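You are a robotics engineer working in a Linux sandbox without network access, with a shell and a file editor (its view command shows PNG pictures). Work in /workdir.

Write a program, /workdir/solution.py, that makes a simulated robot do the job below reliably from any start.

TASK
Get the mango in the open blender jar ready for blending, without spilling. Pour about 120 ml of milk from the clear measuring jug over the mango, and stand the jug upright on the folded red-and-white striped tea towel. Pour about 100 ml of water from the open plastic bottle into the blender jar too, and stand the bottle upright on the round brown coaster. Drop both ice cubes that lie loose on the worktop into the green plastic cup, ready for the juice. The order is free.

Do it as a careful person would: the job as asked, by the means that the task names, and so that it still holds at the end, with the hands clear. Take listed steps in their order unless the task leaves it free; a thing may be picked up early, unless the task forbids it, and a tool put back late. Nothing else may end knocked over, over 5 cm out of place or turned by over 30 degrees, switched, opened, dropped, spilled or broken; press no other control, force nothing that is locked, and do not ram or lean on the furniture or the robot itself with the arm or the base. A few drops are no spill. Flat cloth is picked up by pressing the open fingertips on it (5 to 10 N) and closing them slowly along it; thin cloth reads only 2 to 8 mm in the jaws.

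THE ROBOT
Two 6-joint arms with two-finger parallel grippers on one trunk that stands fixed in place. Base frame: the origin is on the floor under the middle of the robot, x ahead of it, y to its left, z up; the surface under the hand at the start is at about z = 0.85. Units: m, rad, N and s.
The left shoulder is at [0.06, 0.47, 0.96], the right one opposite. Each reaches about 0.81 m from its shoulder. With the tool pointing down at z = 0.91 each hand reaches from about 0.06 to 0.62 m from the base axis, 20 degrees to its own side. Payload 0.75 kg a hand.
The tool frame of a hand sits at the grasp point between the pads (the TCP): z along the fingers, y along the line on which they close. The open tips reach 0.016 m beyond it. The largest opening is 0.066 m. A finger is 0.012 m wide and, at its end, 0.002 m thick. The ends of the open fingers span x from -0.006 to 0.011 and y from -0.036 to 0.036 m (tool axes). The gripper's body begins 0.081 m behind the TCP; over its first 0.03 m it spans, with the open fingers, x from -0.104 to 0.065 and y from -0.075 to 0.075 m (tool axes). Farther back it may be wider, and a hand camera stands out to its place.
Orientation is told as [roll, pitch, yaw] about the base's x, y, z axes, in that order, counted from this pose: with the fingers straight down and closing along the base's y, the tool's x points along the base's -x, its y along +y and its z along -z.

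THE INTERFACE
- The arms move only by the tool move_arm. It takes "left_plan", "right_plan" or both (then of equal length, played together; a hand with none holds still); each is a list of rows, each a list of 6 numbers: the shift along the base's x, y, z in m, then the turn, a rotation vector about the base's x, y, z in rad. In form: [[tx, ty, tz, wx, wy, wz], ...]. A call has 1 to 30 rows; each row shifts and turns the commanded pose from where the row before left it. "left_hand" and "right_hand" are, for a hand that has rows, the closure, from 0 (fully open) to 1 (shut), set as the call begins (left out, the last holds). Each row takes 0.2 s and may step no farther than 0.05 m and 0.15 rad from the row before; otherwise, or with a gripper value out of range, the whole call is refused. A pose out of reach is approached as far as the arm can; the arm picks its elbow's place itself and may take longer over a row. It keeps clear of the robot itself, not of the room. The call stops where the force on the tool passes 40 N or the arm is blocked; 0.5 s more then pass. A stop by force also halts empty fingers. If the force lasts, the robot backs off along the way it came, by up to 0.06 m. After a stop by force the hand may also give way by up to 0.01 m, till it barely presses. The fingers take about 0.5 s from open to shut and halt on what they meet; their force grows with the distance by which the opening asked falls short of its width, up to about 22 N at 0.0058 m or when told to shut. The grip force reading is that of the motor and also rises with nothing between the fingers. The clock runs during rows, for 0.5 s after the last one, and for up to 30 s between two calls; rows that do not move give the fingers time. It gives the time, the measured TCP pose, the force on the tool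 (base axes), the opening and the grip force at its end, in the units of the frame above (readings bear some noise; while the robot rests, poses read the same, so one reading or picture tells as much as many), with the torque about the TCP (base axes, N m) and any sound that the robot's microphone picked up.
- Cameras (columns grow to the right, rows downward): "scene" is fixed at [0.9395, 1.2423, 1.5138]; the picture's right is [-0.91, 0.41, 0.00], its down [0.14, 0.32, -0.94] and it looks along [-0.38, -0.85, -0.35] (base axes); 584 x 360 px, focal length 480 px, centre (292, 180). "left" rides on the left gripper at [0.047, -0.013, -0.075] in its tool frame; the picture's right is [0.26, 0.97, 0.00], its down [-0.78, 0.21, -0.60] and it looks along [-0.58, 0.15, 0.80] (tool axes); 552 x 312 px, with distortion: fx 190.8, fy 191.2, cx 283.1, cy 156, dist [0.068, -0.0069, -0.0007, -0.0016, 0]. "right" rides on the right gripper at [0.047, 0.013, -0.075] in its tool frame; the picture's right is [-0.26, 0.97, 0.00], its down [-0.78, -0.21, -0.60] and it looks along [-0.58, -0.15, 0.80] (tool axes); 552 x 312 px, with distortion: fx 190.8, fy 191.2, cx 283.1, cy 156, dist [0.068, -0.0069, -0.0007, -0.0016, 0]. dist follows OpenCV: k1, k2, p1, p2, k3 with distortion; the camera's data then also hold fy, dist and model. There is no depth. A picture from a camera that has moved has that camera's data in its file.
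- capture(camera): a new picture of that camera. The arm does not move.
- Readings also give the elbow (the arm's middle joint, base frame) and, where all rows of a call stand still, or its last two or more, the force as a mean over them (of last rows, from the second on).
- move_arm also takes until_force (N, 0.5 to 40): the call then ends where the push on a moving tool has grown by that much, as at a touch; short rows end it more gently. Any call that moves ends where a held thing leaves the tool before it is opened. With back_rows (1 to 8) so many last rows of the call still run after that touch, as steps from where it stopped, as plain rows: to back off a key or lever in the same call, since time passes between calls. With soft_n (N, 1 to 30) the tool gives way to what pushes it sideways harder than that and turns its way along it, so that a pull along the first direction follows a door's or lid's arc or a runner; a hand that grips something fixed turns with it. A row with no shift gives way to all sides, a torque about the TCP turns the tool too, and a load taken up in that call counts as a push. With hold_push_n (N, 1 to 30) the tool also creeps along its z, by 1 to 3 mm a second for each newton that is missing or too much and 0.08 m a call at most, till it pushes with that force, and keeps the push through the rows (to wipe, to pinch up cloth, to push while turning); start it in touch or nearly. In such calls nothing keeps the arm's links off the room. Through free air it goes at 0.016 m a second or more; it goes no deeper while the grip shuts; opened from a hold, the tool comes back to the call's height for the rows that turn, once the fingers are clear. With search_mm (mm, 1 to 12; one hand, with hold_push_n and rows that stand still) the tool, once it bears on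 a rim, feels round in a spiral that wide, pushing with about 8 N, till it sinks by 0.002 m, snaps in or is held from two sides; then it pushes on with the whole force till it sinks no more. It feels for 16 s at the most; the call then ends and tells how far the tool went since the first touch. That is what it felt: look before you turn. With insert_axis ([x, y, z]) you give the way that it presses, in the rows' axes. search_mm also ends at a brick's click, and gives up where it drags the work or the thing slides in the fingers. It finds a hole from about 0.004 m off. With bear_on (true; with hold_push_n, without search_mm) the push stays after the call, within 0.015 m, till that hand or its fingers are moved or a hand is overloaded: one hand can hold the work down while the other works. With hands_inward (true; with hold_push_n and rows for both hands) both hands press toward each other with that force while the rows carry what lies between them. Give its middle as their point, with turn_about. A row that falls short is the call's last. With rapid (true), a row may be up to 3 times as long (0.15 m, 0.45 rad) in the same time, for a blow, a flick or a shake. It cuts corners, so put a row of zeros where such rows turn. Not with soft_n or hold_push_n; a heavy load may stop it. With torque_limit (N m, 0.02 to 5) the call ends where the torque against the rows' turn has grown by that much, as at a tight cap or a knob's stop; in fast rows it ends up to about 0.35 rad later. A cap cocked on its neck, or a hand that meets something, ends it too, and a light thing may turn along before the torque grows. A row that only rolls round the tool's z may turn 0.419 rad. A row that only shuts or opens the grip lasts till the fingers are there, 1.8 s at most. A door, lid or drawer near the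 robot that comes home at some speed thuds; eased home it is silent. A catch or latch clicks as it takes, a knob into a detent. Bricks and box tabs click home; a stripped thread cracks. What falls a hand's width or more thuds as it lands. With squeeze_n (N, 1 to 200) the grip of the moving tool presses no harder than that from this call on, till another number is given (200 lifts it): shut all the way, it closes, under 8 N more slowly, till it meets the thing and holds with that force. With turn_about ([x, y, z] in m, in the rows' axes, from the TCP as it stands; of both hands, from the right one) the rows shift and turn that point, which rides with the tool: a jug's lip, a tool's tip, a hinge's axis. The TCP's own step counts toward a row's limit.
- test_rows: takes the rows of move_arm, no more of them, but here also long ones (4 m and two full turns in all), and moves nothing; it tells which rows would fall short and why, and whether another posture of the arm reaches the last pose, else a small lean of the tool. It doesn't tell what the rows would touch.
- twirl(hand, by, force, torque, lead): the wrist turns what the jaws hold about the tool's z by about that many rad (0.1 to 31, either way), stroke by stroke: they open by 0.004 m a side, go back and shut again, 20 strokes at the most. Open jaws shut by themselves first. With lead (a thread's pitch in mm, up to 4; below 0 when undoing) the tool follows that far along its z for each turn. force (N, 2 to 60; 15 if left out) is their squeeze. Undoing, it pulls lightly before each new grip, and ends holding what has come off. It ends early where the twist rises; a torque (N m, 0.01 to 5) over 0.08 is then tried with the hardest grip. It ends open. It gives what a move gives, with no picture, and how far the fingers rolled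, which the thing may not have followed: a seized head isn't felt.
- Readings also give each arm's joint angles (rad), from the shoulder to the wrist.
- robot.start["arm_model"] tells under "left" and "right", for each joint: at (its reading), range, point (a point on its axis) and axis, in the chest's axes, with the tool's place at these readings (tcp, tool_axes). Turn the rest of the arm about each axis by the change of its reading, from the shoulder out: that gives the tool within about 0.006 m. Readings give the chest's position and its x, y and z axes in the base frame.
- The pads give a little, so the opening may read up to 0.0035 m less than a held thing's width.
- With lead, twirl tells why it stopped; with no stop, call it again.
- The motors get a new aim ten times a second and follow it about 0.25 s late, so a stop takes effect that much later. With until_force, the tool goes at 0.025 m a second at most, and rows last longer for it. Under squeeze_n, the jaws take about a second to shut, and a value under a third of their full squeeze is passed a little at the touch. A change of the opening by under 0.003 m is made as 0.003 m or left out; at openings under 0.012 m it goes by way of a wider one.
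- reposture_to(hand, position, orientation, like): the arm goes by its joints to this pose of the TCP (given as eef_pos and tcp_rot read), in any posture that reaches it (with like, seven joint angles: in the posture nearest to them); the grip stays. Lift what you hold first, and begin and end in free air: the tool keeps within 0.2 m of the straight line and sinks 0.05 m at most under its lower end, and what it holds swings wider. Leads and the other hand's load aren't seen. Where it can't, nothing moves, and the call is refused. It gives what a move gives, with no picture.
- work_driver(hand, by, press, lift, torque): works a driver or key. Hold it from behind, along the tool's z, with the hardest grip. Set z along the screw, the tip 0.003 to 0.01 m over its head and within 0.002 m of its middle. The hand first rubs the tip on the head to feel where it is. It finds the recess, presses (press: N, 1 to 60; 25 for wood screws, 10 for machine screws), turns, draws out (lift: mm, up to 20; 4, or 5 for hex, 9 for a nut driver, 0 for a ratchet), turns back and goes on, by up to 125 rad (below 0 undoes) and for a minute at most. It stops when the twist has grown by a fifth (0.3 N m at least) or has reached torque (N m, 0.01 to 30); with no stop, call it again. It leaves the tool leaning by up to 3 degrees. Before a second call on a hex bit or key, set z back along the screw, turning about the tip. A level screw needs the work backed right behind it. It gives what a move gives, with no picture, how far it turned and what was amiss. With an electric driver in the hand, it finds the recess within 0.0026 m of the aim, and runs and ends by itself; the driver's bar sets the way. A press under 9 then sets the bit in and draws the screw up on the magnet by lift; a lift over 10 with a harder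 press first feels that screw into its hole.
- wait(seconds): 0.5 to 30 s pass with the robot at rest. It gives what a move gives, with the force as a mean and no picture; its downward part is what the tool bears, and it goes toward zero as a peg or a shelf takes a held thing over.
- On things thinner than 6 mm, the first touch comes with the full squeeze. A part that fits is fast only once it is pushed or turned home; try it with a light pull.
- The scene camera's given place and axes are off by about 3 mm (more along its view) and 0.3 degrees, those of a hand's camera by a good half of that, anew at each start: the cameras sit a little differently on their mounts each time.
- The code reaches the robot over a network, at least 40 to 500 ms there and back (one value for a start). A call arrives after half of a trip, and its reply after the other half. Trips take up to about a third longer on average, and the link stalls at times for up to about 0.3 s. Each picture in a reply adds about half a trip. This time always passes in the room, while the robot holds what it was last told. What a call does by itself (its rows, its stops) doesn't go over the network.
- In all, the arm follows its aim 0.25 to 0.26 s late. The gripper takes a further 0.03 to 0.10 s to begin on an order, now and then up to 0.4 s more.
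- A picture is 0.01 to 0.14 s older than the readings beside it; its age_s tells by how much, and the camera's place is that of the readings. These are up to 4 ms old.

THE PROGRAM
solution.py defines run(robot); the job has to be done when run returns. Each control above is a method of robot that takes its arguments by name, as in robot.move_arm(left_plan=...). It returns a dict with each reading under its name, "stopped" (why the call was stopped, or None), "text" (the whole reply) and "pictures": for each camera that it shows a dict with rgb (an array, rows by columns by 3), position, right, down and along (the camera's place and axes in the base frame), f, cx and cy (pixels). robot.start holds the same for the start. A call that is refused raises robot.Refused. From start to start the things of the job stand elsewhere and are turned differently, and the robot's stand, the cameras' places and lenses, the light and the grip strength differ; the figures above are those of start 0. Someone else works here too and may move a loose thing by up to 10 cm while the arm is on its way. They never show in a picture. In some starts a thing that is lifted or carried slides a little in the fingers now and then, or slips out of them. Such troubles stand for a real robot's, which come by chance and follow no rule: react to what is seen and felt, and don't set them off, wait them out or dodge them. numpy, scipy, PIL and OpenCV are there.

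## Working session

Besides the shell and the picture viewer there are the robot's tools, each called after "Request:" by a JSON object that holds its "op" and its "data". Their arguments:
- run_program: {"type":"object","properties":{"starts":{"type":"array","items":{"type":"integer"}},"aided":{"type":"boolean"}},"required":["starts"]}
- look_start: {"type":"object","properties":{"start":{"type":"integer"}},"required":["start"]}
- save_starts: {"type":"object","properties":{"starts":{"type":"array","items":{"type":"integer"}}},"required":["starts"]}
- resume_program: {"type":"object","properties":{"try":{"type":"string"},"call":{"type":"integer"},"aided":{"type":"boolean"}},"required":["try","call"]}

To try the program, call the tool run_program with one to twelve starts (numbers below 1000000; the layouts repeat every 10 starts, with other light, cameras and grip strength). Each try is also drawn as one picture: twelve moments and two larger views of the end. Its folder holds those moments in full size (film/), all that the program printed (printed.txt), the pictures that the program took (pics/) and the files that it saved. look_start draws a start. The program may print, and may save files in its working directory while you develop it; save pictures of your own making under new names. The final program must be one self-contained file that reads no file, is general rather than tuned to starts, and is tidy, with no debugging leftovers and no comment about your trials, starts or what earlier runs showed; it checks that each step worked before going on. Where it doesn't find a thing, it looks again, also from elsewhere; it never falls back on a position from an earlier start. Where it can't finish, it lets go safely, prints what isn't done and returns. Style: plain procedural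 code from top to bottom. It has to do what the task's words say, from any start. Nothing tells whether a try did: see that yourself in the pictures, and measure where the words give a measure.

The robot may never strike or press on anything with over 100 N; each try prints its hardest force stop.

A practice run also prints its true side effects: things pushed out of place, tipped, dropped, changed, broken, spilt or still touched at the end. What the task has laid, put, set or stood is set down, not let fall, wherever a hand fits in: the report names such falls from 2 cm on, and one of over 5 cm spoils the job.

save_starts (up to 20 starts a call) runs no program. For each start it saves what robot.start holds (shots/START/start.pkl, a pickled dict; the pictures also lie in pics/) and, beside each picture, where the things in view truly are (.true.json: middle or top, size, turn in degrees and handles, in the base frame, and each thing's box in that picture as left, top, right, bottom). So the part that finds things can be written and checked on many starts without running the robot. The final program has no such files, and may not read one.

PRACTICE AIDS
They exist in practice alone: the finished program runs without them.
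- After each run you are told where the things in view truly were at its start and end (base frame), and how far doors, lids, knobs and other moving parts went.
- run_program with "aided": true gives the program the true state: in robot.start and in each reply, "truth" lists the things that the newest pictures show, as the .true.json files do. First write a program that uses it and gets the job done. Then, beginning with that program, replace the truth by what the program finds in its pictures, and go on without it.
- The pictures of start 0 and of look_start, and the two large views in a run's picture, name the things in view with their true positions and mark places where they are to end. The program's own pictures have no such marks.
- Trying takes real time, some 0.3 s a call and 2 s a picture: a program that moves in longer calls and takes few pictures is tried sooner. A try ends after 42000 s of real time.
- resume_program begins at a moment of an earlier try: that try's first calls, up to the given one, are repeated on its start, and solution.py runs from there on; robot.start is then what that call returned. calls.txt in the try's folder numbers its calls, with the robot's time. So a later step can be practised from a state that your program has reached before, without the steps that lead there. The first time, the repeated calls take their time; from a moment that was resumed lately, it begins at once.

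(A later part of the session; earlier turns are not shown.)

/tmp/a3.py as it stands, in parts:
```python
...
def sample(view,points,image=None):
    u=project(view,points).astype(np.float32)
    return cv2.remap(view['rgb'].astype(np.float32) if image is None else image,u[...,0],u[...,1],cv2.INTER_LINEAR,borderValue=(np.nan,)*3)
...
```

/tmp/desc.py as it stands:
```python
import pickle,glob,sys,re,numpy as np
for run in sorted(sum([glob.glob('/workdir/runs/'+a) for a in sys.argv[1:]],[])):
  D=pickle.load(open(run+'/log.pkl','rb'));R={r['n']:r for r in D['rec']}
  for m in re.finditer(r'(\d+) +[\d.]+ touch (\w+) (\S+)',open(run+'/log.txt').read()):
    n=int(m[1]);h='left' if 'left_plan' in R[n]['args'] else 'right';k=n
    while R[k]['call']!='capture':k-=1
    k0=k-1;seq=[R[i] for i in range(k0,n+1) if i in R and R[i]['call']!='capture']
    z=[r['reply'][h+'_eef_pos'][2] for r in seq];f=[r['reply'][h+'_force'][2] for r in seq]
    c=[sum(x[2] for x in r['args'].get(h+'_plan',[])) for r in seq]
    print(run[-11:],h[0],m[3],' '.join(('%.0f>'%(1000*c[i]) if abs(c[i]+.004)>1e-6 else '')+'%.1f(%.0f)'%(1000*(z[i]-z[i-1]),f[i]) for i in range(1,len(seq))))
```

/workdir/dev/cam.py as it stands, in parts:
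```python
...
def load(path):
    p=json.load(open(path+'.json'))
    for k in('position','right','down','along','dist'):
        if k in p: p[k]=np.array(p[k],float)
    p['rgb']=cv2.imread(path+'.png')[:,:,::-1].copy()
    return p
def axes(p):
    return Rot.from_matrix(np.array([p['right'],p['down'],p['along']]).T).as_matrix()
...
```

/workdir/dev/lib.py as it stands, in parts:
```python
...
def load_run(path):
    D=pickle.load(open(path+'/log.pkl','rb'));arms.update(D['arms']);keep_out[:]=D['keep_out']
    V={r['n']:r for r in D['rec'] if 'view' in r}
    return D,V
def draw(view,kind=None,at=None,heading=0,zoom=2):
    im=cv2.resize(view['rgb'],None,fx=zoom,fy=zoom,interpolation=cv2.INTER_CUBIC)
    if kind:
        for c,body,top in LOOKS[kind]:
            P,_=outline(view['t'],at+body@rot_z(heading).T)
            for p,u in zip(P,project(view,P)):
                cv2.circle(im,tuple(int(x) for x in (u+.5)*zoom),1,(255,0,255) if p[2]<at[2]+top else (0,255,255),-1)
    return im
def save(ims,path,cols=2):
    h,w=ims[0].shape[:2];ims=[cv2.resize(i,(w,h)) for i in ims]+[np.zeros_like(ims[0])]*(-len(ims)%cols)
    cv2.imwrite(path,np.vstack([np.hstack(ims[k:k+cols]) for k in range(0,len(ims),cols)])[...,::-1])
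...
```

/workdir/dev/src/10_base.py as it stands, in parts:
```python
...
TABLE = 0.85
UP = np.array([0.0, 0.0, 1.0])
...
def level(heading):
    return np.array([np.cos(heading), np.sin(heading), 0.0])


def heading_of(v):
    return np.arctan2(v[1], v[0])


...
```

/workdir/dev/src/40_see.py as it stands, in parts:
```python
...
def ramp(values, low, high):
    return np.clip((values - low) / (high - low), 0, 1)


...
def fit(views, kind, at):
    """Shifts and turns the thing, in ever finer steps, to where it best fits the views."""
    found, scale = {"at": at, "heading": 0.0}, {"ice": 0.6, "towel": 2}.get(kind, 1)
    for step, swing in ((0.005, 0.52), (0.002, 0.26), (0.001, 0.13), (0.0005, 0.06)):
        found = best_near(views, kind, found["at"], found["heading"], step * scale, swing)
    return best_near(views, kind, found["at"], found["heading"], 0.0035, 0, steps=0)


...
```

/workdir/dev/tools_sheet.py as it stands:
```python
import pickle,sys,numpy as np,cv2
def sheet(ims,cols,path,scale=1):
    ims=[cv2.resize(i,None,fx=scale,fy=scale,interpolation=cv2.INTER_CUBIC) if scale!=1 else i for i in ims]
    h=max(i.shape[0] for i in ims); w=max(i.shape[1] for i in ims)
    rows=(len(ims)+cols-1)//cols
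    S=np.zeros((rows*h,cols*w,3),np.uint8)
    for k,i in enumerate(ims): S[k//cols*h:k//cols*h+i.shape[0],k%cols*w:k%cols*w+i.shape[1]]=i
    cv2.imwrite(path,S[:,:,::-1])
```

View /tmp/o1.png

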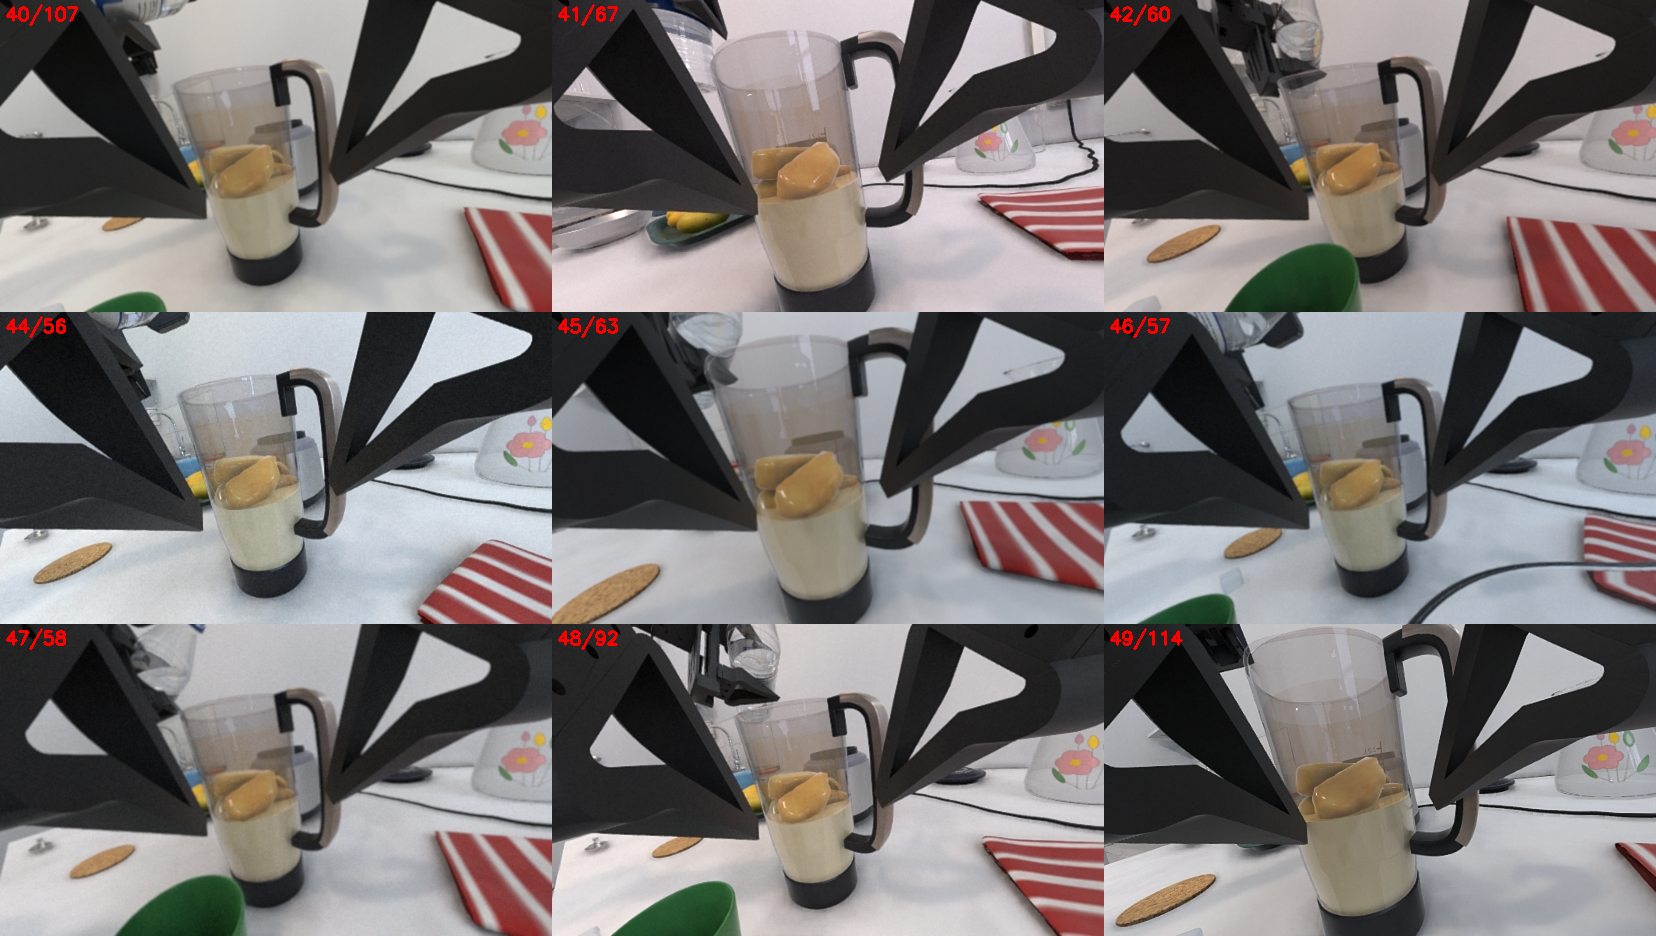

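```bash
cd /workdir/dev; export OMP_NUM_THREADS=1 OPENBLAS_NUM_THREADS=1; grep -hE "STOPPED|SOUND" ../runs/0{19,20,21,31}*/log.txt | cut -c1-200 | head; cat > /tmp/h3.py <<'E'
exec(open('/workdir/dev/lib.py').read())
D,V=load_run('/workdir/runs/031_start49')
for r in D['rec']:
    if 40<=r['n']<=46 or 74<=r['n']<=78:
        y=r['reply'];t=[t for t in y.get('truth') or [] if t['name']=='water bottle']
        print(r['n'],r['call'],len(r['args'].get('left_plan',[])),y.get('time_s'),y.get('left_eef_pos'),y.get('left_grip_width'),y.get('left_grip_force'),y.get('left_force'),t and (t[0]['foot_top_z'],t[0]['tilt']))
print(D['rec'][42]['reply']['text'][:1500])
E
python3 /tmp/h3.py; grep -n -A200 "touch True 0.7" ../runs/031_start43/log.txt | cut -c1-190 | head -70; grep "TRUE ICE\|^      ice" ../runs/031_start43/log.txt
```

```text
249  372.1 SOUND thud
233  358.2 SOUND thud
255  371.3 SOUND thud
249  402.7 SOUND thud
235  359.2 SOUND thud
241  339.8 SOUND thud
251  332.9 SOUND thud
234  367.3 SOUND thud
40 move_arm 13 81.6 [0.2787, 0.3242, 1.0474] 0.0659 0.1 [1.0, 2.6, 5.5] ([0.85, 1.063], 0)
41 move_arm 13 85.2 [0.28, 0.3222, 0.9373] 0.0659 0.0 [3.0, 0.7, 6.1] ([0.85, 1.063], 0)
42 move_arm 6 87.5 [0.28, 0.3222, 0.9372] 0.0541 32.6 [3.4, 2.3, 6.8] ([0.85, 1.063], 0)
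43 move_arm 6 90.1 [0.2754, 0.3231, 0.9684] 0.0538 32.7 [-1.6, -0.1, -11.5] ([0.856, 1.07], 1)
44 move_arm 2 91.4 [0.2791, 0.323, 0.9761] 0.0538 32.5 [-1.3, 0.4, -12.2] ([0.864, 1.078], 1)
45 capture 0 None None None None None ([0.864, 1.078], 1)
46 reposture_to 0 93.7 [0.2826, 0.3205, 1.0263] 0.0538 32.3 [12.2, 2.1, -5.4] ([0.915, 1.13], 1)
74 move_arm 13 141.8 [0.2856, 0.3232, 0.9385] 0.0658 0.1 [2.0, 1.0, 5.8] ([0.85, 1.063], 0)
75 move_arm 6 144.1 [0.2856, 0.3233, 0.9384] 0.0547 32.3 [-0.6, -0.4, 6.5] ([0.85, 1.063], 0)
76 move_arm 6 146.2 [0.2811, 0.3242, 0.9678] 0.0547 32.1 [-0.9, -1.0, -12.8] ([0.879, 1.094], 2)
77 move_arm 2 147.4 [0.2834, 0.325, 0.9781] 0.0547 32.7 [-0.6, -1.1, -13.2] ([0.89, 1.104], 0)
78 capture 0 None None None None None ([0.89, 1.104], 0)
time_s: 90.1
left_eef_pos: [0.2754, 0.3231, 0.9684]
left_tcp_rot: [-0.1, -1.293, -1.999]
left_force: [-1.6, -0.1, -11.5]
left_moment: [0.23, -0.24, 0.16]
left_grip_width: 0.0538
left_grip_force: 32.7
left_joint angles: [-0.059, 0.176, 0.0, 2.227, 0.942, 1.73, -2.513]
left_elbow: [0.1709, 0.4769, 1.2449]
right_eef_pos: [0.3009, -0.4692, 1.1587]
right_tcp_rot: [0.007, 0.0, -0.002]
right_force: [12.7, 0.5, 10.1]
right_moment: [0.02, -0.43, -0.03]
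right_grip_width: 0.0659
right_grip_force: 0.2
right_joint angles: [-0.002, -0.337, 0.0, 1.585, 0.007, 1.895, 0.0]
right_elbow: [0.0171, -0.4701, 1.263]
left joints allow a turn about the tool's z of: [0.524, -5.411]
chest position: [-0.0001, -0.0, 0.9599]
chest axes: [[1.0, 0.0, 0.0], [0.0, 1.0, 0.0], [0.0, 0.0, 1.0]]
92:202  310.2 touch True 0.7 mm above plan [('2.4', [0])]
93-203  312.8 grip right 0.038 -> 0.0383 0.1
94-205  317.6 grip right 0.066 -> 0.066 0.1
95-208  322.3 left -> its rest cost 0.00 gap 0.000 [-0.  -0.3  1.6  0.   1.9  0. ] cpu 0.1
96-209  324.5 right -> a view of the jug cost 0.61 gap 0.111 [ 0.6  0.2  1.2 -0.3  1.3  0.7] cpu 0.0
97-210  324.5 recognise jug 1 True [err -8 2 -1deg] of 0.88[err -8 2] 0.88[err -8 2] 0.14[err 84 84] 0.10[err 96 42]
98-211  331.2 right -> its rest cost 0.00 gap 0.000 [-0.  -0.3  1.6  0.   1.9  0. ] cpu 0.0
99-212  333.7 left -> a view of the cup cost 0.33 gap 0.106 [ 1.2  0.1  1.4 -0.   1.4  0.2] cpu 0.0
100-213  333.7 recognise cup 1 True [err -4 0] of 0.72[err -4 1] 0.71[err -5 0] 0.71[err -5 0] 0.72[err -4 0]
101-214  335.4 left -> a view of the ice cube 1 cost 0.11 gap 0.056 [ 1.   0.3  1.4 -0.   1.5 -0. ] cpu 0.0
102-215  335.4 recognise ice cube 1 1 True [err -4 -0 4deg] of 1.00[err -4 -0 4deg] 1.00[err -4 -0 4deg] 0.45[err -5 -44 45deg] 0.89[err -4 -1 19deg]
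103-216  339.1 left -> the ice cube 1 cost 0.81 gap 0.024 [ 0.8  0.1  1.9  0.4  1.  -1.1] cpu 0.0
104-217  339.1 in place? ice cube 1 True 1.00[err -5 -1 -11deg] 1.00[err -4 1 -11deg] 0.44[err 23 -94 -22deg] 0.16[err 59 -41 -7deg]
105-218  341.2 grip left 0.046 -> 0.046 0.1
106-224  352.2 grip left 0 -> 0.0224 8.9
107-228  358.7 left -> the cup cost 0.36 gap 0.069 [ 1.1  0.3  1.3  0.1  1.4 -0.7] cpu 0.1
108-229  358.7 in place? cup True 0.42[err -4 -1] 0.42[err -4 -1] 0.42[err -4 -1] 0.42[err -4 -1]
109-234  367.3 TRUE ICE [0.265, 0.001, 0.865] 1.0
110-234  367.3 SOUND thud
111-234  367.3 grip left 0.0334 -> 0.0334 0.1
112-243  380.0 grip left 0.066 -> 0.066 0.0
113-244  381.2 left -> a view of the cup cost 0.18 gap 0.083 [ 1.   0.2  1.3  0.1  1.5 -0.7] cpu 0.0
114-246  385.4 left -> a view of the cup cost 0.16 gap 0.083 [ 1.   0.2  1.3  0.1  1.5 -0.7] cpu 0.0
115-247  385.4 recognise cup 1 True [err -4 0] of 0.27[no truth] 0.16[no truth] 0.16[no truth] 0.67[err -4 0] 0.67[err -4 1] 0.67[err -4 1] 0.53[err -6 -5]
116-248  388.1 left -> a view of the ice cube 2 cost 0.63 gap 0.053 [ 1.   0.1  1.4 -0.2  1.5  1. ] cpu 0.0
117-249  388.1 recognise ice cube 2 1 False [err 106 107 -20deg] of 0.18[err -2 3 -8deg] 0.74[err 106 107 -20deg] 0.47[err 65 68 17deg] 0.48[err 65 69 17deg]
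118-252  392.9 left -> a view of the ice cube 2 cost 0.60 gap 0.046 [ 0.3  0.1  1.4  0.1  1.4 -0.4] cpu 0.1
119-253  392.9 recognise ice cube 2 2 False [no truth] of 0.16[no truth] 0.32[no truth] 0.33[no truth] 0.19[no truth]
120-255  397.3 left -> a view of the ice cube 2 cost 0.98 gap 0.060 [ 0.6  0.1  1.2 -0.1  1.7  0.6] cpu 0.0
121-256  397.3 recognise ice cube 2 3 False [no truth] of 0.00[no truth] 0.17[no truth] 0.17[no truth] 0.16[no truth]
122-258  402.8 left -> a view of the ice cube 2 cost 1.18 gap 0.050 [-0.1 -0.   1.9  0.7  1.  -1.4] cpu 0.1
123-259  402.8 recognise ice cube 2 3 False [no truth] of -0.08[no truth] 0.28[no truth] 0.13[no truth] 0.28[no truth]
124-260  406.7 left -> a view of the ice cube 2 cost 1.30 gap 0.070 [-0.2  0.3  1.2  0.5  1.7 -1.5] cpu 0.0
125-261  406.7 recognise ice cube 2 3 False [no truth] of -0.19[no truth] 0.20[no truth] 0.20[no truth] 0.10[no truth]
126-262  409.9 grip left 0.066 -> 0.066 0.2
127-263  411.5 grip right 0.066 -> 0.066 0.0
128-265  415.2 left -> a view of the ice cost 0.32 gap 0.046 [ 1.   0.3  1.4 -0.   1.5 -0.4] cpu 0.1
129-267  417.5 left -> a view of the ice cost 0.86 gap 0.083 [ 0.8 -0.1  1.5 -0.   1.6  0.1] cpu 0.0
130-269  419.5 left -> a view of the ice cost 0.13 gap 0.036 [ 0.6 -0.2  1.9 -0.   1.4 -0. ] cpu 0.0
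131-271  422.0 left -> a view of the ice cost 0.15 gap 0.148 [ 0.  -0.4  2.1  0.   1.4  0. ] cpu 0.0
132-273  424.5 left -> its rest cost 0.00 gap 0.000 [-0.  -0.3  1.6  0.   1.9  0. ] cpu 0.0
133-274  426.7 right -> a view of the ice cost 0.26 gap 0.050 [ 1.   0.3  1.3 -0.   1.6 -0. ] cpu 0.0
134-276  429.3 right -> a view of the ice cost 0.18 gap 0.128 [ 0.7 -0.1  1.9  0.   1.4  0. ] cpu 0.0
135-278  431.8 right -> its rest cost 0.00 gap 0.000 [-0.  -0.3  1.6  0.   1.9  0. ] cpu 0.0
136-278  431.8 TROUBLE in travel the left arm finds no safe way to a view of the ice
137-279  433.8 left -> a view of the ice cost 0.36 gap 0.051 [ 0.3  0.1  1.7  0.2  1.2 -0.8] cpu 0.0
138-281  436.0 left -> a view of the ice cost 0.18 gap 0.049 [ 0.   0.2  1.5 -0.   1.5 -0.7] cpu 0.0
139-283  438.2 left -> its rest cost 0.00 gap 0.000 [-0.  -0.3  1.6  0.   1.9  0. ] cpu 0.0
140-284  440.6 right -> a view of the ice cost 0.52 gap 0.062 [ 0.8  0.1  1.7 -0.1  0.8  0.1] cpu 0.0
141-286  443.0 right -> a view of the ice cost 0.19 gap 0.075 [ 0.5  0.   1.7 -0.   1.1  0.2] cpu 0.0
142-288  445.3 grip left 0.066 -> 0.066 0.0
143-289  446.9 grip right 0.066 -> 0.066 0.1
144-290  448.7 right -> its rest cost 0.00 gap 0.000 [-0.  -0.3  1.6  0.   1.9  0. ] cpu 0.0
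145-292  452.0 left -> a view of the ice cost 0.25 gap 0.044 [ 1.   0.3  1.4 -0.   1.5 -0.1] cpu 0.1
146-295  455.7 left -> a view of the ice cost 0.18 gap 0.036 [ 0.6 -0.2  1.9 -0.   1.4 -0. ] cpu 0.1
147-297  458.4 left -> a view of the ice cost 0.15 gap 0.148 [ 0.  -0.4  2.1  0.   1.4  0. ] cpu 0.0
148-299  460.7 left -> its rest cost 0.00 gap 0.000 [-0.  -0.3  1.6  0.   1.9  0. ] cpu 0.0
149-300  462.9 right -> a view of the ice cost 0.26 gap 0.050 [ 1.   0.3  1.3 -0.   1.6 -0. ] cpu 0.0
150-302  465.5 right -> a view of the ice cost 0.18 gap 0.128 [ 0.7 -0.1  1.9  0.   1.4  0. ] cpu 0.0
151-304  468.0 right -> its rest cost 0.00 gap 0.000 [-0.  -0.3  1.6  0.   1.9  0. ] cpu 0.0
152-304  468.0 TROUBLE in travel the left arm finds no safe way to a view of the ice
153-305  470.0 left -> a view of the ice cost 0.36 gap 0.051 [ 0.3  0.1  1.7  0.2  1.2 -0.8] cpu 0.0
154-307  472.1 left -> a view of the ice cost 0.18 gap 0.049 [ 0.   0.2  1.5 -0.   1.5 -0.7] cpu 0.0
155-309  474.4 left -> its rest cost 0.00 gap 0.000 [-0.  -0.3  1.6  0.   1.9  0. ] cpu 0.0
156-310  476.7 right -> a view of the ice cost 0.52 gap 0.062 [ 0.8  0.1  1.7 -0.1  0.8  0.1] cpu 0.0
157-312  478.9 right -> a view of the ice cost 0.19 gap 0.075 [ 0.5  0.   1.7 -0.   1.1  0.2] cpu 0.0
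158-314  481.2 grip left 0.066 -> 0.066 0.0
159-315  482.8 grip right 0.066 -> 0.066 0.0
160-316  484.6 right -> its rest cost 0.00 gap 0.000 [-0.  -0.3  1.6  0.   1.9  0. ] cpu 0.0
161-318  487.9 left -> a view of the ice cost 0.25 gap 0.044 [ 1.   0.3  1.4 -0.   1.5 -0.1] cpu 0.1
  8    7.7 TRUE ICE [0.433, 0.141, 0.861] -104.0
 12   12.1 TRUE ICE [0.286, 0.089, 0.861] -15.0
      ice cube 1 [0.282 0.089] 0.79 [err -4 0 41deg] 
      ice cube 2 [0.424 0.141] 0.62 [err -9 -0 3deg]
234  367.3 TRUE ICE [0.265, 0.001, 0.865] 1.0
```

```bash
cd /workdir/dev; export OMP_NUM_THREADS=1 OPENBLAS_NUM_THREADS=1; cat > /tmp/h4.py <<'E'
exec(open('/workdir/dev/lib.py').read())
D,V=load_run('/workdir/runs/031_start43');ims=[]
at=np.array([0.429, 0.141,TABLE])
for n in (215,249,253,266,268,280):
    v=V[n]['view'];f=fit([v],'ice',at);print(n,f['score'],(f['at']-at).round(3),np.linalg.norm(v['t']-at))
    im=draw(v,'ice',f['at'],f['heading'],2);cv2.putText(im,'%d %.2f'%(n,f['score']),(5,30),0,1,(255,0,0),2);ims.append(cv2.resize(im,None,fx=.75,fy=.75,interpolation=cv2.INTER_AREA))
save(ims,'/tmp/o1.png',2)
E
python3 /tmp/h4.py
```

```text
215 0.3713698046548026 [-0.004 -0.002  0.   ] 0.30303600244660583
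249 0.17960838973522184 [0.002 0.003 0.   ] 0.3161823092053884
253 0.45059752464294434 [0.017 0.005 0.   ] 0.3375814839276974
266 0.9916937947273253 [-0.002 -0.001  0.   ] 0.2765003602940221
268 0.027083978056907654 [ 0.001 -0.013  0.   ] 0.4058530855771377
280 0.0 [-0.02 -0.02  0.  ] 0.32125454731760655
```

View /tmp/o1.png

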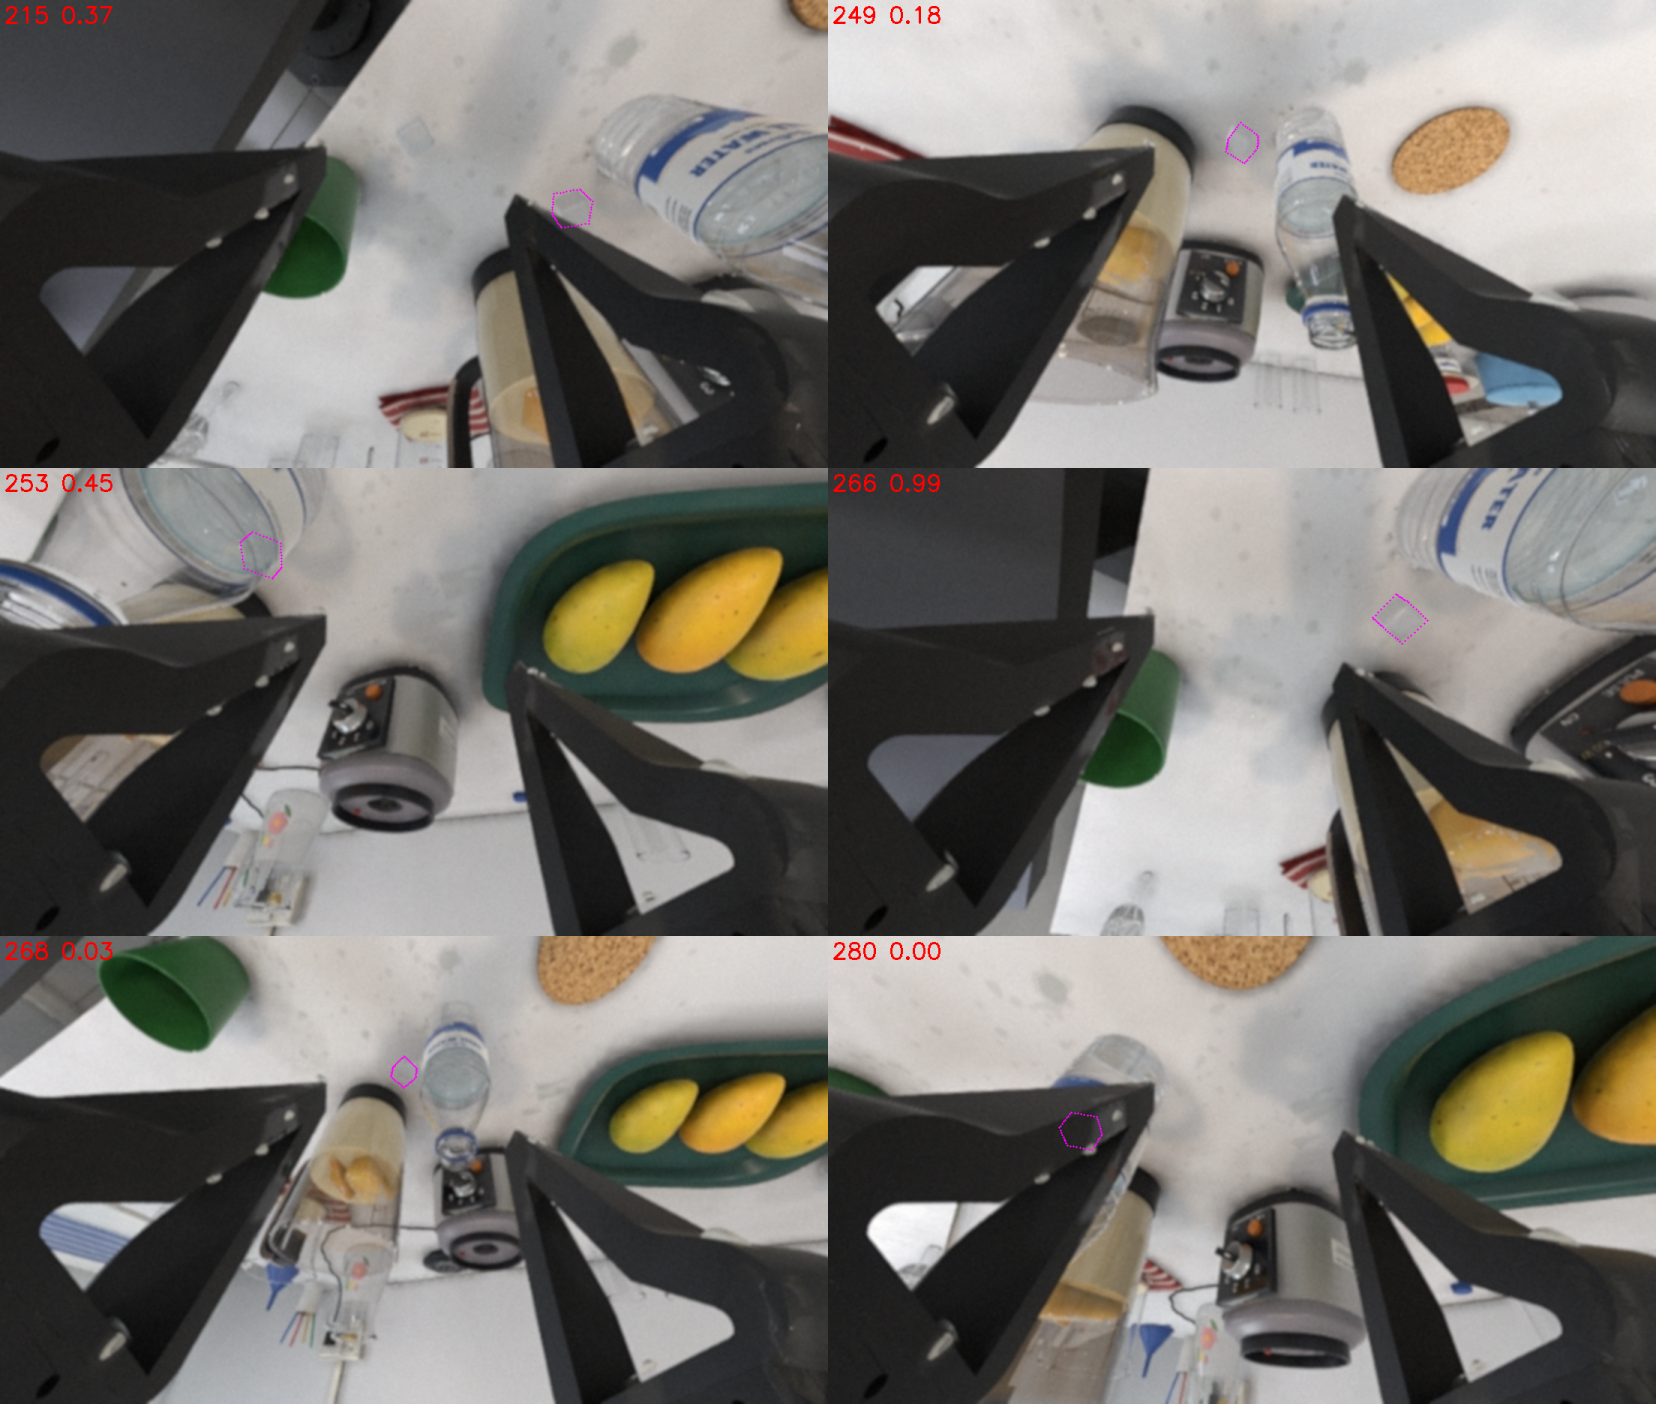

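```bash
cd /workdir/dev; export OMP_NUM_THREADS=1 OPENBLAS_NUM_THREADS=1; grep -H "TRUE MOVE" ../runs/031*/log.txt | cut -c12-150; ls ../runs/02[2-9]*/ ../runs/030*/ | grep pkl | sort | uniq -c; cat probe_hold.py | head -20
cat > /tmp/h5.py <<'E'
exec(open('/workdir/dev/lib.py').read())
H=pickle.load(open('/workdir/dev/held_031.pkl','rb'))
def label_print(view, foot, axes):
    around = np.array([level(heading_of((view["t"] - foot) @ axes) + a) for a in np.linspace(-0.7, 0.7, 45)])
    points = 0.032 * around + np.arange(0.04, 0.105, 0.001)[:, None, None] * UP
    wall = sample(view, np.log(cv2.GaussianBlur(view["rgb"].astype(np.float32),(0,0),1.5) + 4), foot + points @ axes.T)
    return np.nan_to_num(ramp(wall[..., 2] - wall[..., 0], 0.25, 0.6)),np.nan_to_num(np.exp(wall)-4)
ims=[];ref={}
for e in H:
    s=e['run'][-2:]
    if s not in ref or (s=='49' and e['n']==78) or (s=='40' and e['n']==103) or (s=='48' and e['n']==88 and 0): 
        if not (s=='40' and e['n']==103): ref[s]=[e['R'].T@(e['held'][0]-e['p']),e['R'].T@e['held'][1],None]
    f,A,r=ref[s];b,w=label_print(e['view'],e['p']+e['R']@f,e['R']@A)
    if r is None: ref[s][2]=r=b
    m=cv2.matchTemplate(b,r[10:-3,4:-4],cv2.TM_CCOEFF_NORMED);i,j=np.unravel_index(m.argmax(),m.shape)
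    print(s,e['n'],'%.2f'%m.max(),10-i,j-4,end=' | ')
    im=np.hstack([w.clip(0,255).astype(np.uint8),np.repeat((b*255).astype(np.uint8)[...,None],3,2)])[::-1]
    im=cv2.resize(im,None,fx=2,fy=2);cv2.putText(im,'%s/%d'%(s,e['n']),(2,12),0,.4,(255,0,0));ims.append(im)
save(ims,'/tmp/o1.png',8)
E
python3 /tmp/h5.py
```

```text
_start45/log.txt:219  296.5 TRUE MOVE folded tea towel [0.639, -0.221, 0.858] 90.0 -> [0.643, -0.221, 0.858] 91.0 0
_start46/log.txt:144  198.3 TRUE MOVE measuring jug [0.367, -0.157, 0.922] 173.0 -> [0.363, -0.157, 0.922] 173.0 0
      9 probe.pkl
import pickle
def run(robot):
    out = {h: robot.capture(camera=h) for h in ("left", "right")}
    pickle.dump({"start": {k: v for k, v in robot.start.items() if k != "pictures"}, "cap": out}, open("probe.pkl", "wb"))
40 51 1.00 0 0 | 40 60 0.89 0 -3 | 40 103 0.97 0 1 | 40 106 0.94 0 1 | 40 141 0.97 0 2 | 40 179 0.96 0 1 | 40 212 0.96 0 1 | 41 45 1.00 0 0 | 41 52 0.99 0 0 | 41 55 0.93 0 1 | 41 66 0.97 0 0 | 41 69 0.92 0 1 | 41 80 0.96 0 0 | 41 83 0.91 0 1 | 41 94 0.95 0 0 | 41 97 0.90 0 1 | 41 141 0.93 0 0 | 42 46 1.00 0 0 | 42 56 0.97 0 0 | 42 59 0.95 0 0 | 42 96 0.94 1 0 | 43 50 1.00 0 0 | 43 60 0.83 3 1 | 43 71 0.84 3 1 | 43 82 0.84 3 1 | 44 45 1.00 0 0 | 44 52 0.99 0 0 | 44 55 0.91 0 0 | 44 86 0.98 0 0 | 45 51 1.00 0 0 | 45 59 0.99 0 0 | 45 62 0.87 0 0 | 45 101 0.94 0 0 | 46 47 1.00 0 0 | 46 53 0.97 0 0 | 46 56 0.91 0 0 | 46 98 0.95 1 0 | 47 47 1.00 0 0 | 47 54 0.98 0 0 | 47 57 0.93 0 0 | 47 93 0.97 0 0 | 48 51 1.00 0 0 | 48 88 0.98 3 -4 | 48 91 0.96 3 -4 | 48 133 0.90 5 -4 | 48 170 0.87 5 -4 | 48 208 0.87 5 -4 | 49 45 1.00 0 0 | 49 78 1.00 0 0 | 49 110 0.93 1 -4 | 49 113 0.93 1 -4 | 49 151 0.94 1 -4 | 49 163 0.93 1 -4 | 49 198 0.94 1 -4 | 
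```

```bash
cd /workdir/dev; export OMP_NUM_THREADS=1 OPENBLAS_NUM_THREADS=1; cat >> /tmp/h5.py <<'E'
print()
def ncc(b,r):
    m=cv2.matchTemplate(b,r[10:-3,4:-4],cv2.TM_CCOEFF_NORMED);i,j=np.unravel_index(m.argmax(),m.shape);return '%.2f %d %d'%(m.max(),10-i,j-4)
e=[e for e in H if e['run'][-2:]=='49' and e['n']==45][0];f,A,r=ref['49']
print('49 slid',ncc(label_print(e['view'],e['p']+e['R']@f,e['R']@A)[0],r))
B={}
for k in range(22,31):
    P=pickle.load(open('/workdir/runs/%03d_start32/probe.pkl'%k,'rb'))
    e=[e for e in H if e['run'][-2:]=='42'][0];f,A,r=ref['42'];v=dict(e['view'],rgb=P['cap']['left']['pictures']['left']['rgb'])
    B[k]=label_print(v,e['p']+e['R']@f,e['R']@A)[0]
for k in B: print(k,ncc(B[k],B[24]))
E
python3 /tmp/h5.py | tail -11
```

```text
40 51 1.00 0 0 | 40 60 0.89 0 -3 | 40 103 0.97 0 1 | 40 106 0.94 0 1 | 40 141 0.97 0 2 | 40 179 0.96 0 1 | 40 212 0.96 0 1 | 41 45 1.00 0 0 | 41 52 0.99 0 0 | 41 55 0.93 0 1 | 41 66 0.97 0 0 | 41 69 0.92 0 1 | 41 80 0.96 0 0 | 41 83 0.91 0 1 | 41 94 0.95 0 0 | 41 97 0.90 0 1 | 41 141 0.93 0 0 | 42 46 1.00 0 0 | 42 56 0.97 0 0 | 42 59 0.95 0 0 | 42 96 0.94 1 0 | 43 50 1.00 0 0 | 43 60 0.83 3 1 | 43 71 0.84 3 1 | 43 82 0.84 3 1 | 44 45 1.00 0 0 | 44 52 0.99 0 0 | 44 55 0.91 0 0 | 44 86 0.98 0 0 | 45 51 1.00 0 0 | 45 59 0.99 0 0 | 45 62 0.87 0 0 | 45 101 0.94 0 0 | 46 47 1.00 0 0 | 46 53 0.97 0 0 | 46 56 0.91 0 0 | 46 98 0.95 1 0 | 47 47 1.00 0 0 | 47 54 0.98 0 0 | 47 57 0.93 0 0 | 47 93 0.97 0 0 | 48 51 1.00 0 0 | 48 88 0.98 3 -4 | 48 91 0.96 3 -4 | 48 133 0.90 5 -4 | 48 170 0.87 5 -4 | 48 208 0.87 5 -4 | 49 45 1.00 0 0 | 49 78 1.00 0 0 | 49 110 0.93 1 -4 | 49 113 0.93 1 -4 | 49 151 0.94 1 -4 | 49 163 0.93 1 -4 | 49 198 0.94 1 -4 | 
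49 slid -0.03 10 4
22 0.06 6 -4
23 0.05 8 4
24 1.00 0 0
25 0.20 -3 4
26 0.17 -3 4
27 0.98 1 0
28 0.98 1 0
29 0.94 2 1
30 0.81 2 -3
```

```bash
cd /workdir/dev; python3 /tmp/desc.py '031_start4[1-7]' | cut -c1-330
```

```text
031_start41 l -2.2 2>1.3(-5) -27>-19.3(4) -3.9(5) -4.6(4) -3.0(5) -4.1(4) -4.1(4) -4.0(4) -3.9(4) -3.9(5) -4.0(5) -5.1(4) -3.2(5) -2.6(6) -0.6(12)
031_start41 r 6.1 9>0.4(1) 8>-1.5(-3) 9>0.3(-6) -22>-1.7(2) -1.1(3) -1.2(4) -2.4(4) -4.6(3) -4.1(4) -3.9(4) -5.1(4) -2.9(4) -4.7(4) -3.1(4) -4.3(4) -4.0(4) -2.3(4) -0.9(6) -1.9(6) -4.3(6) -2.3(7) -1.4(8) -0.8(9)
031_start42 l 8.1 3>1.3(-0) -28>-24.6(3) -4.1(4) -4.1(3) -4.5(4) -3.6(4) -3.8(4) -2.8(3) -5.1(3) -4.3(3) -2.1(7) -0.1(14)
031_start42 r 1.4 5>-0.9(-1) 6>-0.2(-6) 7>-0.1(-8) -24>-3.9(4) -3.8(4) -3.4(4) -4.4(4) -3.1(4) -4.8(4) -4.2(6) -4.2(4) -4.1(4) -4.0(4) -4.5(4) -3.2(4) -4.0(4) -1.9(5) -3.5(6) -3.0(6) -3.0(7) -0.3(8)
031_start43 l 2.7 0>0.0(0) 0>0.0(-0) 0>0.0(0) 0>-68.3(-2) 0>-107.7(2) 6>1.9(0) 4>-0.1(-5) 4>0.0(-9) -26>-13.5(2) -3.0(3) -4.7(2) -3.9(2) -3.7(3) -4.5(3) -3.8(2) -3.7(3) -4.3(2) -3.7(1) -3.8(2) -4.0(2) -4.4(3) -1.8(6) -0.2(9)
031_start43 r 0.7 11>7.0(-3) 4>1.6(-1) 2>0.2(-2) -28>-17.6(4) -3.4(4) -4.6(3) -3.6(4) -3.5(3) -4.5(3) -3.3(4) -4.2(3) -4.3(3) -3.7(2) -4.9(3) -4.0(3) -1.5(4) -2.9(4) -2.2(5) -0.2(9)
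031_start44 l -0.2 4>0.5(-0) 3>1.2(-4) 2>1.2(-2) -30>-21.4(2) -3.8(4) -4.0(3) -4.0(4) -4.4(4) -4.4(4) -4.8(4) -3.2(3) -4.0(4) -4.8(3) -3.1(3) -3.9(3) -3.6(6) -0.5(11)
031_start44 r 4.8 10>3.0(-2) 6>-0.1(-7) 6>1.0(-7) -25>-1.2(5) -3.7(4) -3.7(4) -3.9(4) -4.2(4) -4.9(5) -3.1(4) -5.3(4) -3.7(4) -3.1(4) -4.2(4) -3.8(5) -4.3(4) -3.8(4) -1.3(6) -2.5(6) -2.2(7) -2.2(9)
031_start45 l 0.8 7>5.3(-7) -29>-14.3(4) -4.0(4) -5.1(5) -4.3(4) -3.2(5) -4.0(4) -3.8(4) -3.5(4) -3.5(5) -4.7(3) -3.8(5) -3.9(4) -4.8(3) -4.0(4) -1.0(9)
031_start45 r 9.2 6>1.4(2) 5>-1.0(-4) 6>0.3(-5) -25>-8.5(4) -4.6(4) -2.8(5) -4.8(5) -3.0(4) -5.0(4) -3.9(5) -4.4(4) -3.0(5) -3.9(5) -3.3(5) -4.6(5) -2.3(6) -0.4(8) -0.6(9)
031_start46 l -0.2 5>0.7(1) 4>0.7(-1) 3>-0.8(-2) -26>-16.8(2) -2.0(4) -3.0(3) -4.7(4) -3.6(3) -4.2(3) -3.2(3) -3.9(3) -3.9(3) -4.8(3) -3.8(3) -3.9(4) -3.3(3) -3.6(4) -0.1(8)
031_start46 r -1.0 11>-0.7(-2) 12>2.4(-3) 8>0.6(-6) -22>-6.3(-2) 0.1(-0) -2.2(1) -0.5(3) -3.2(3) -0.9(3) -3.7(2) -3.4(4) -4.5(4) -4.4(3) -4.5(4) -3.9(3) -3.6(3) -3.6(2) -1.6(4) -1.7(5) -4.8(5) -2.4(5) -2.3(6) -3.4(6) -0.1(7) -0.1(9)
031_start47 l 0.0 6>5.3(-9) -30>-17.4(4) -4.2(3) -3.8(5) -3.5(4) -3.8(4) -3.9(4) -4.9(4) -3.7(4) -3.7(4) -3.7(4) -4.7(3) -3.8(5) -4.0(5) -3.4(4) -0.5(10)
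031_start47 r 2.9 7>-0.3(-0) 7>1.2(-2) 6>-0.6(-4) -24>-4.1(4) -4.8(4) -4.6(4) -2.9(4) -4.4(4) -4.2(4) -4.8(5) -4.2(4) -3.3(4) -4.0(4) -4.5(4) -3.6(4) -2.1(4) -1.6(5) -3.3(6) -3.8(6) -0.5(7) -0.3(9)
```

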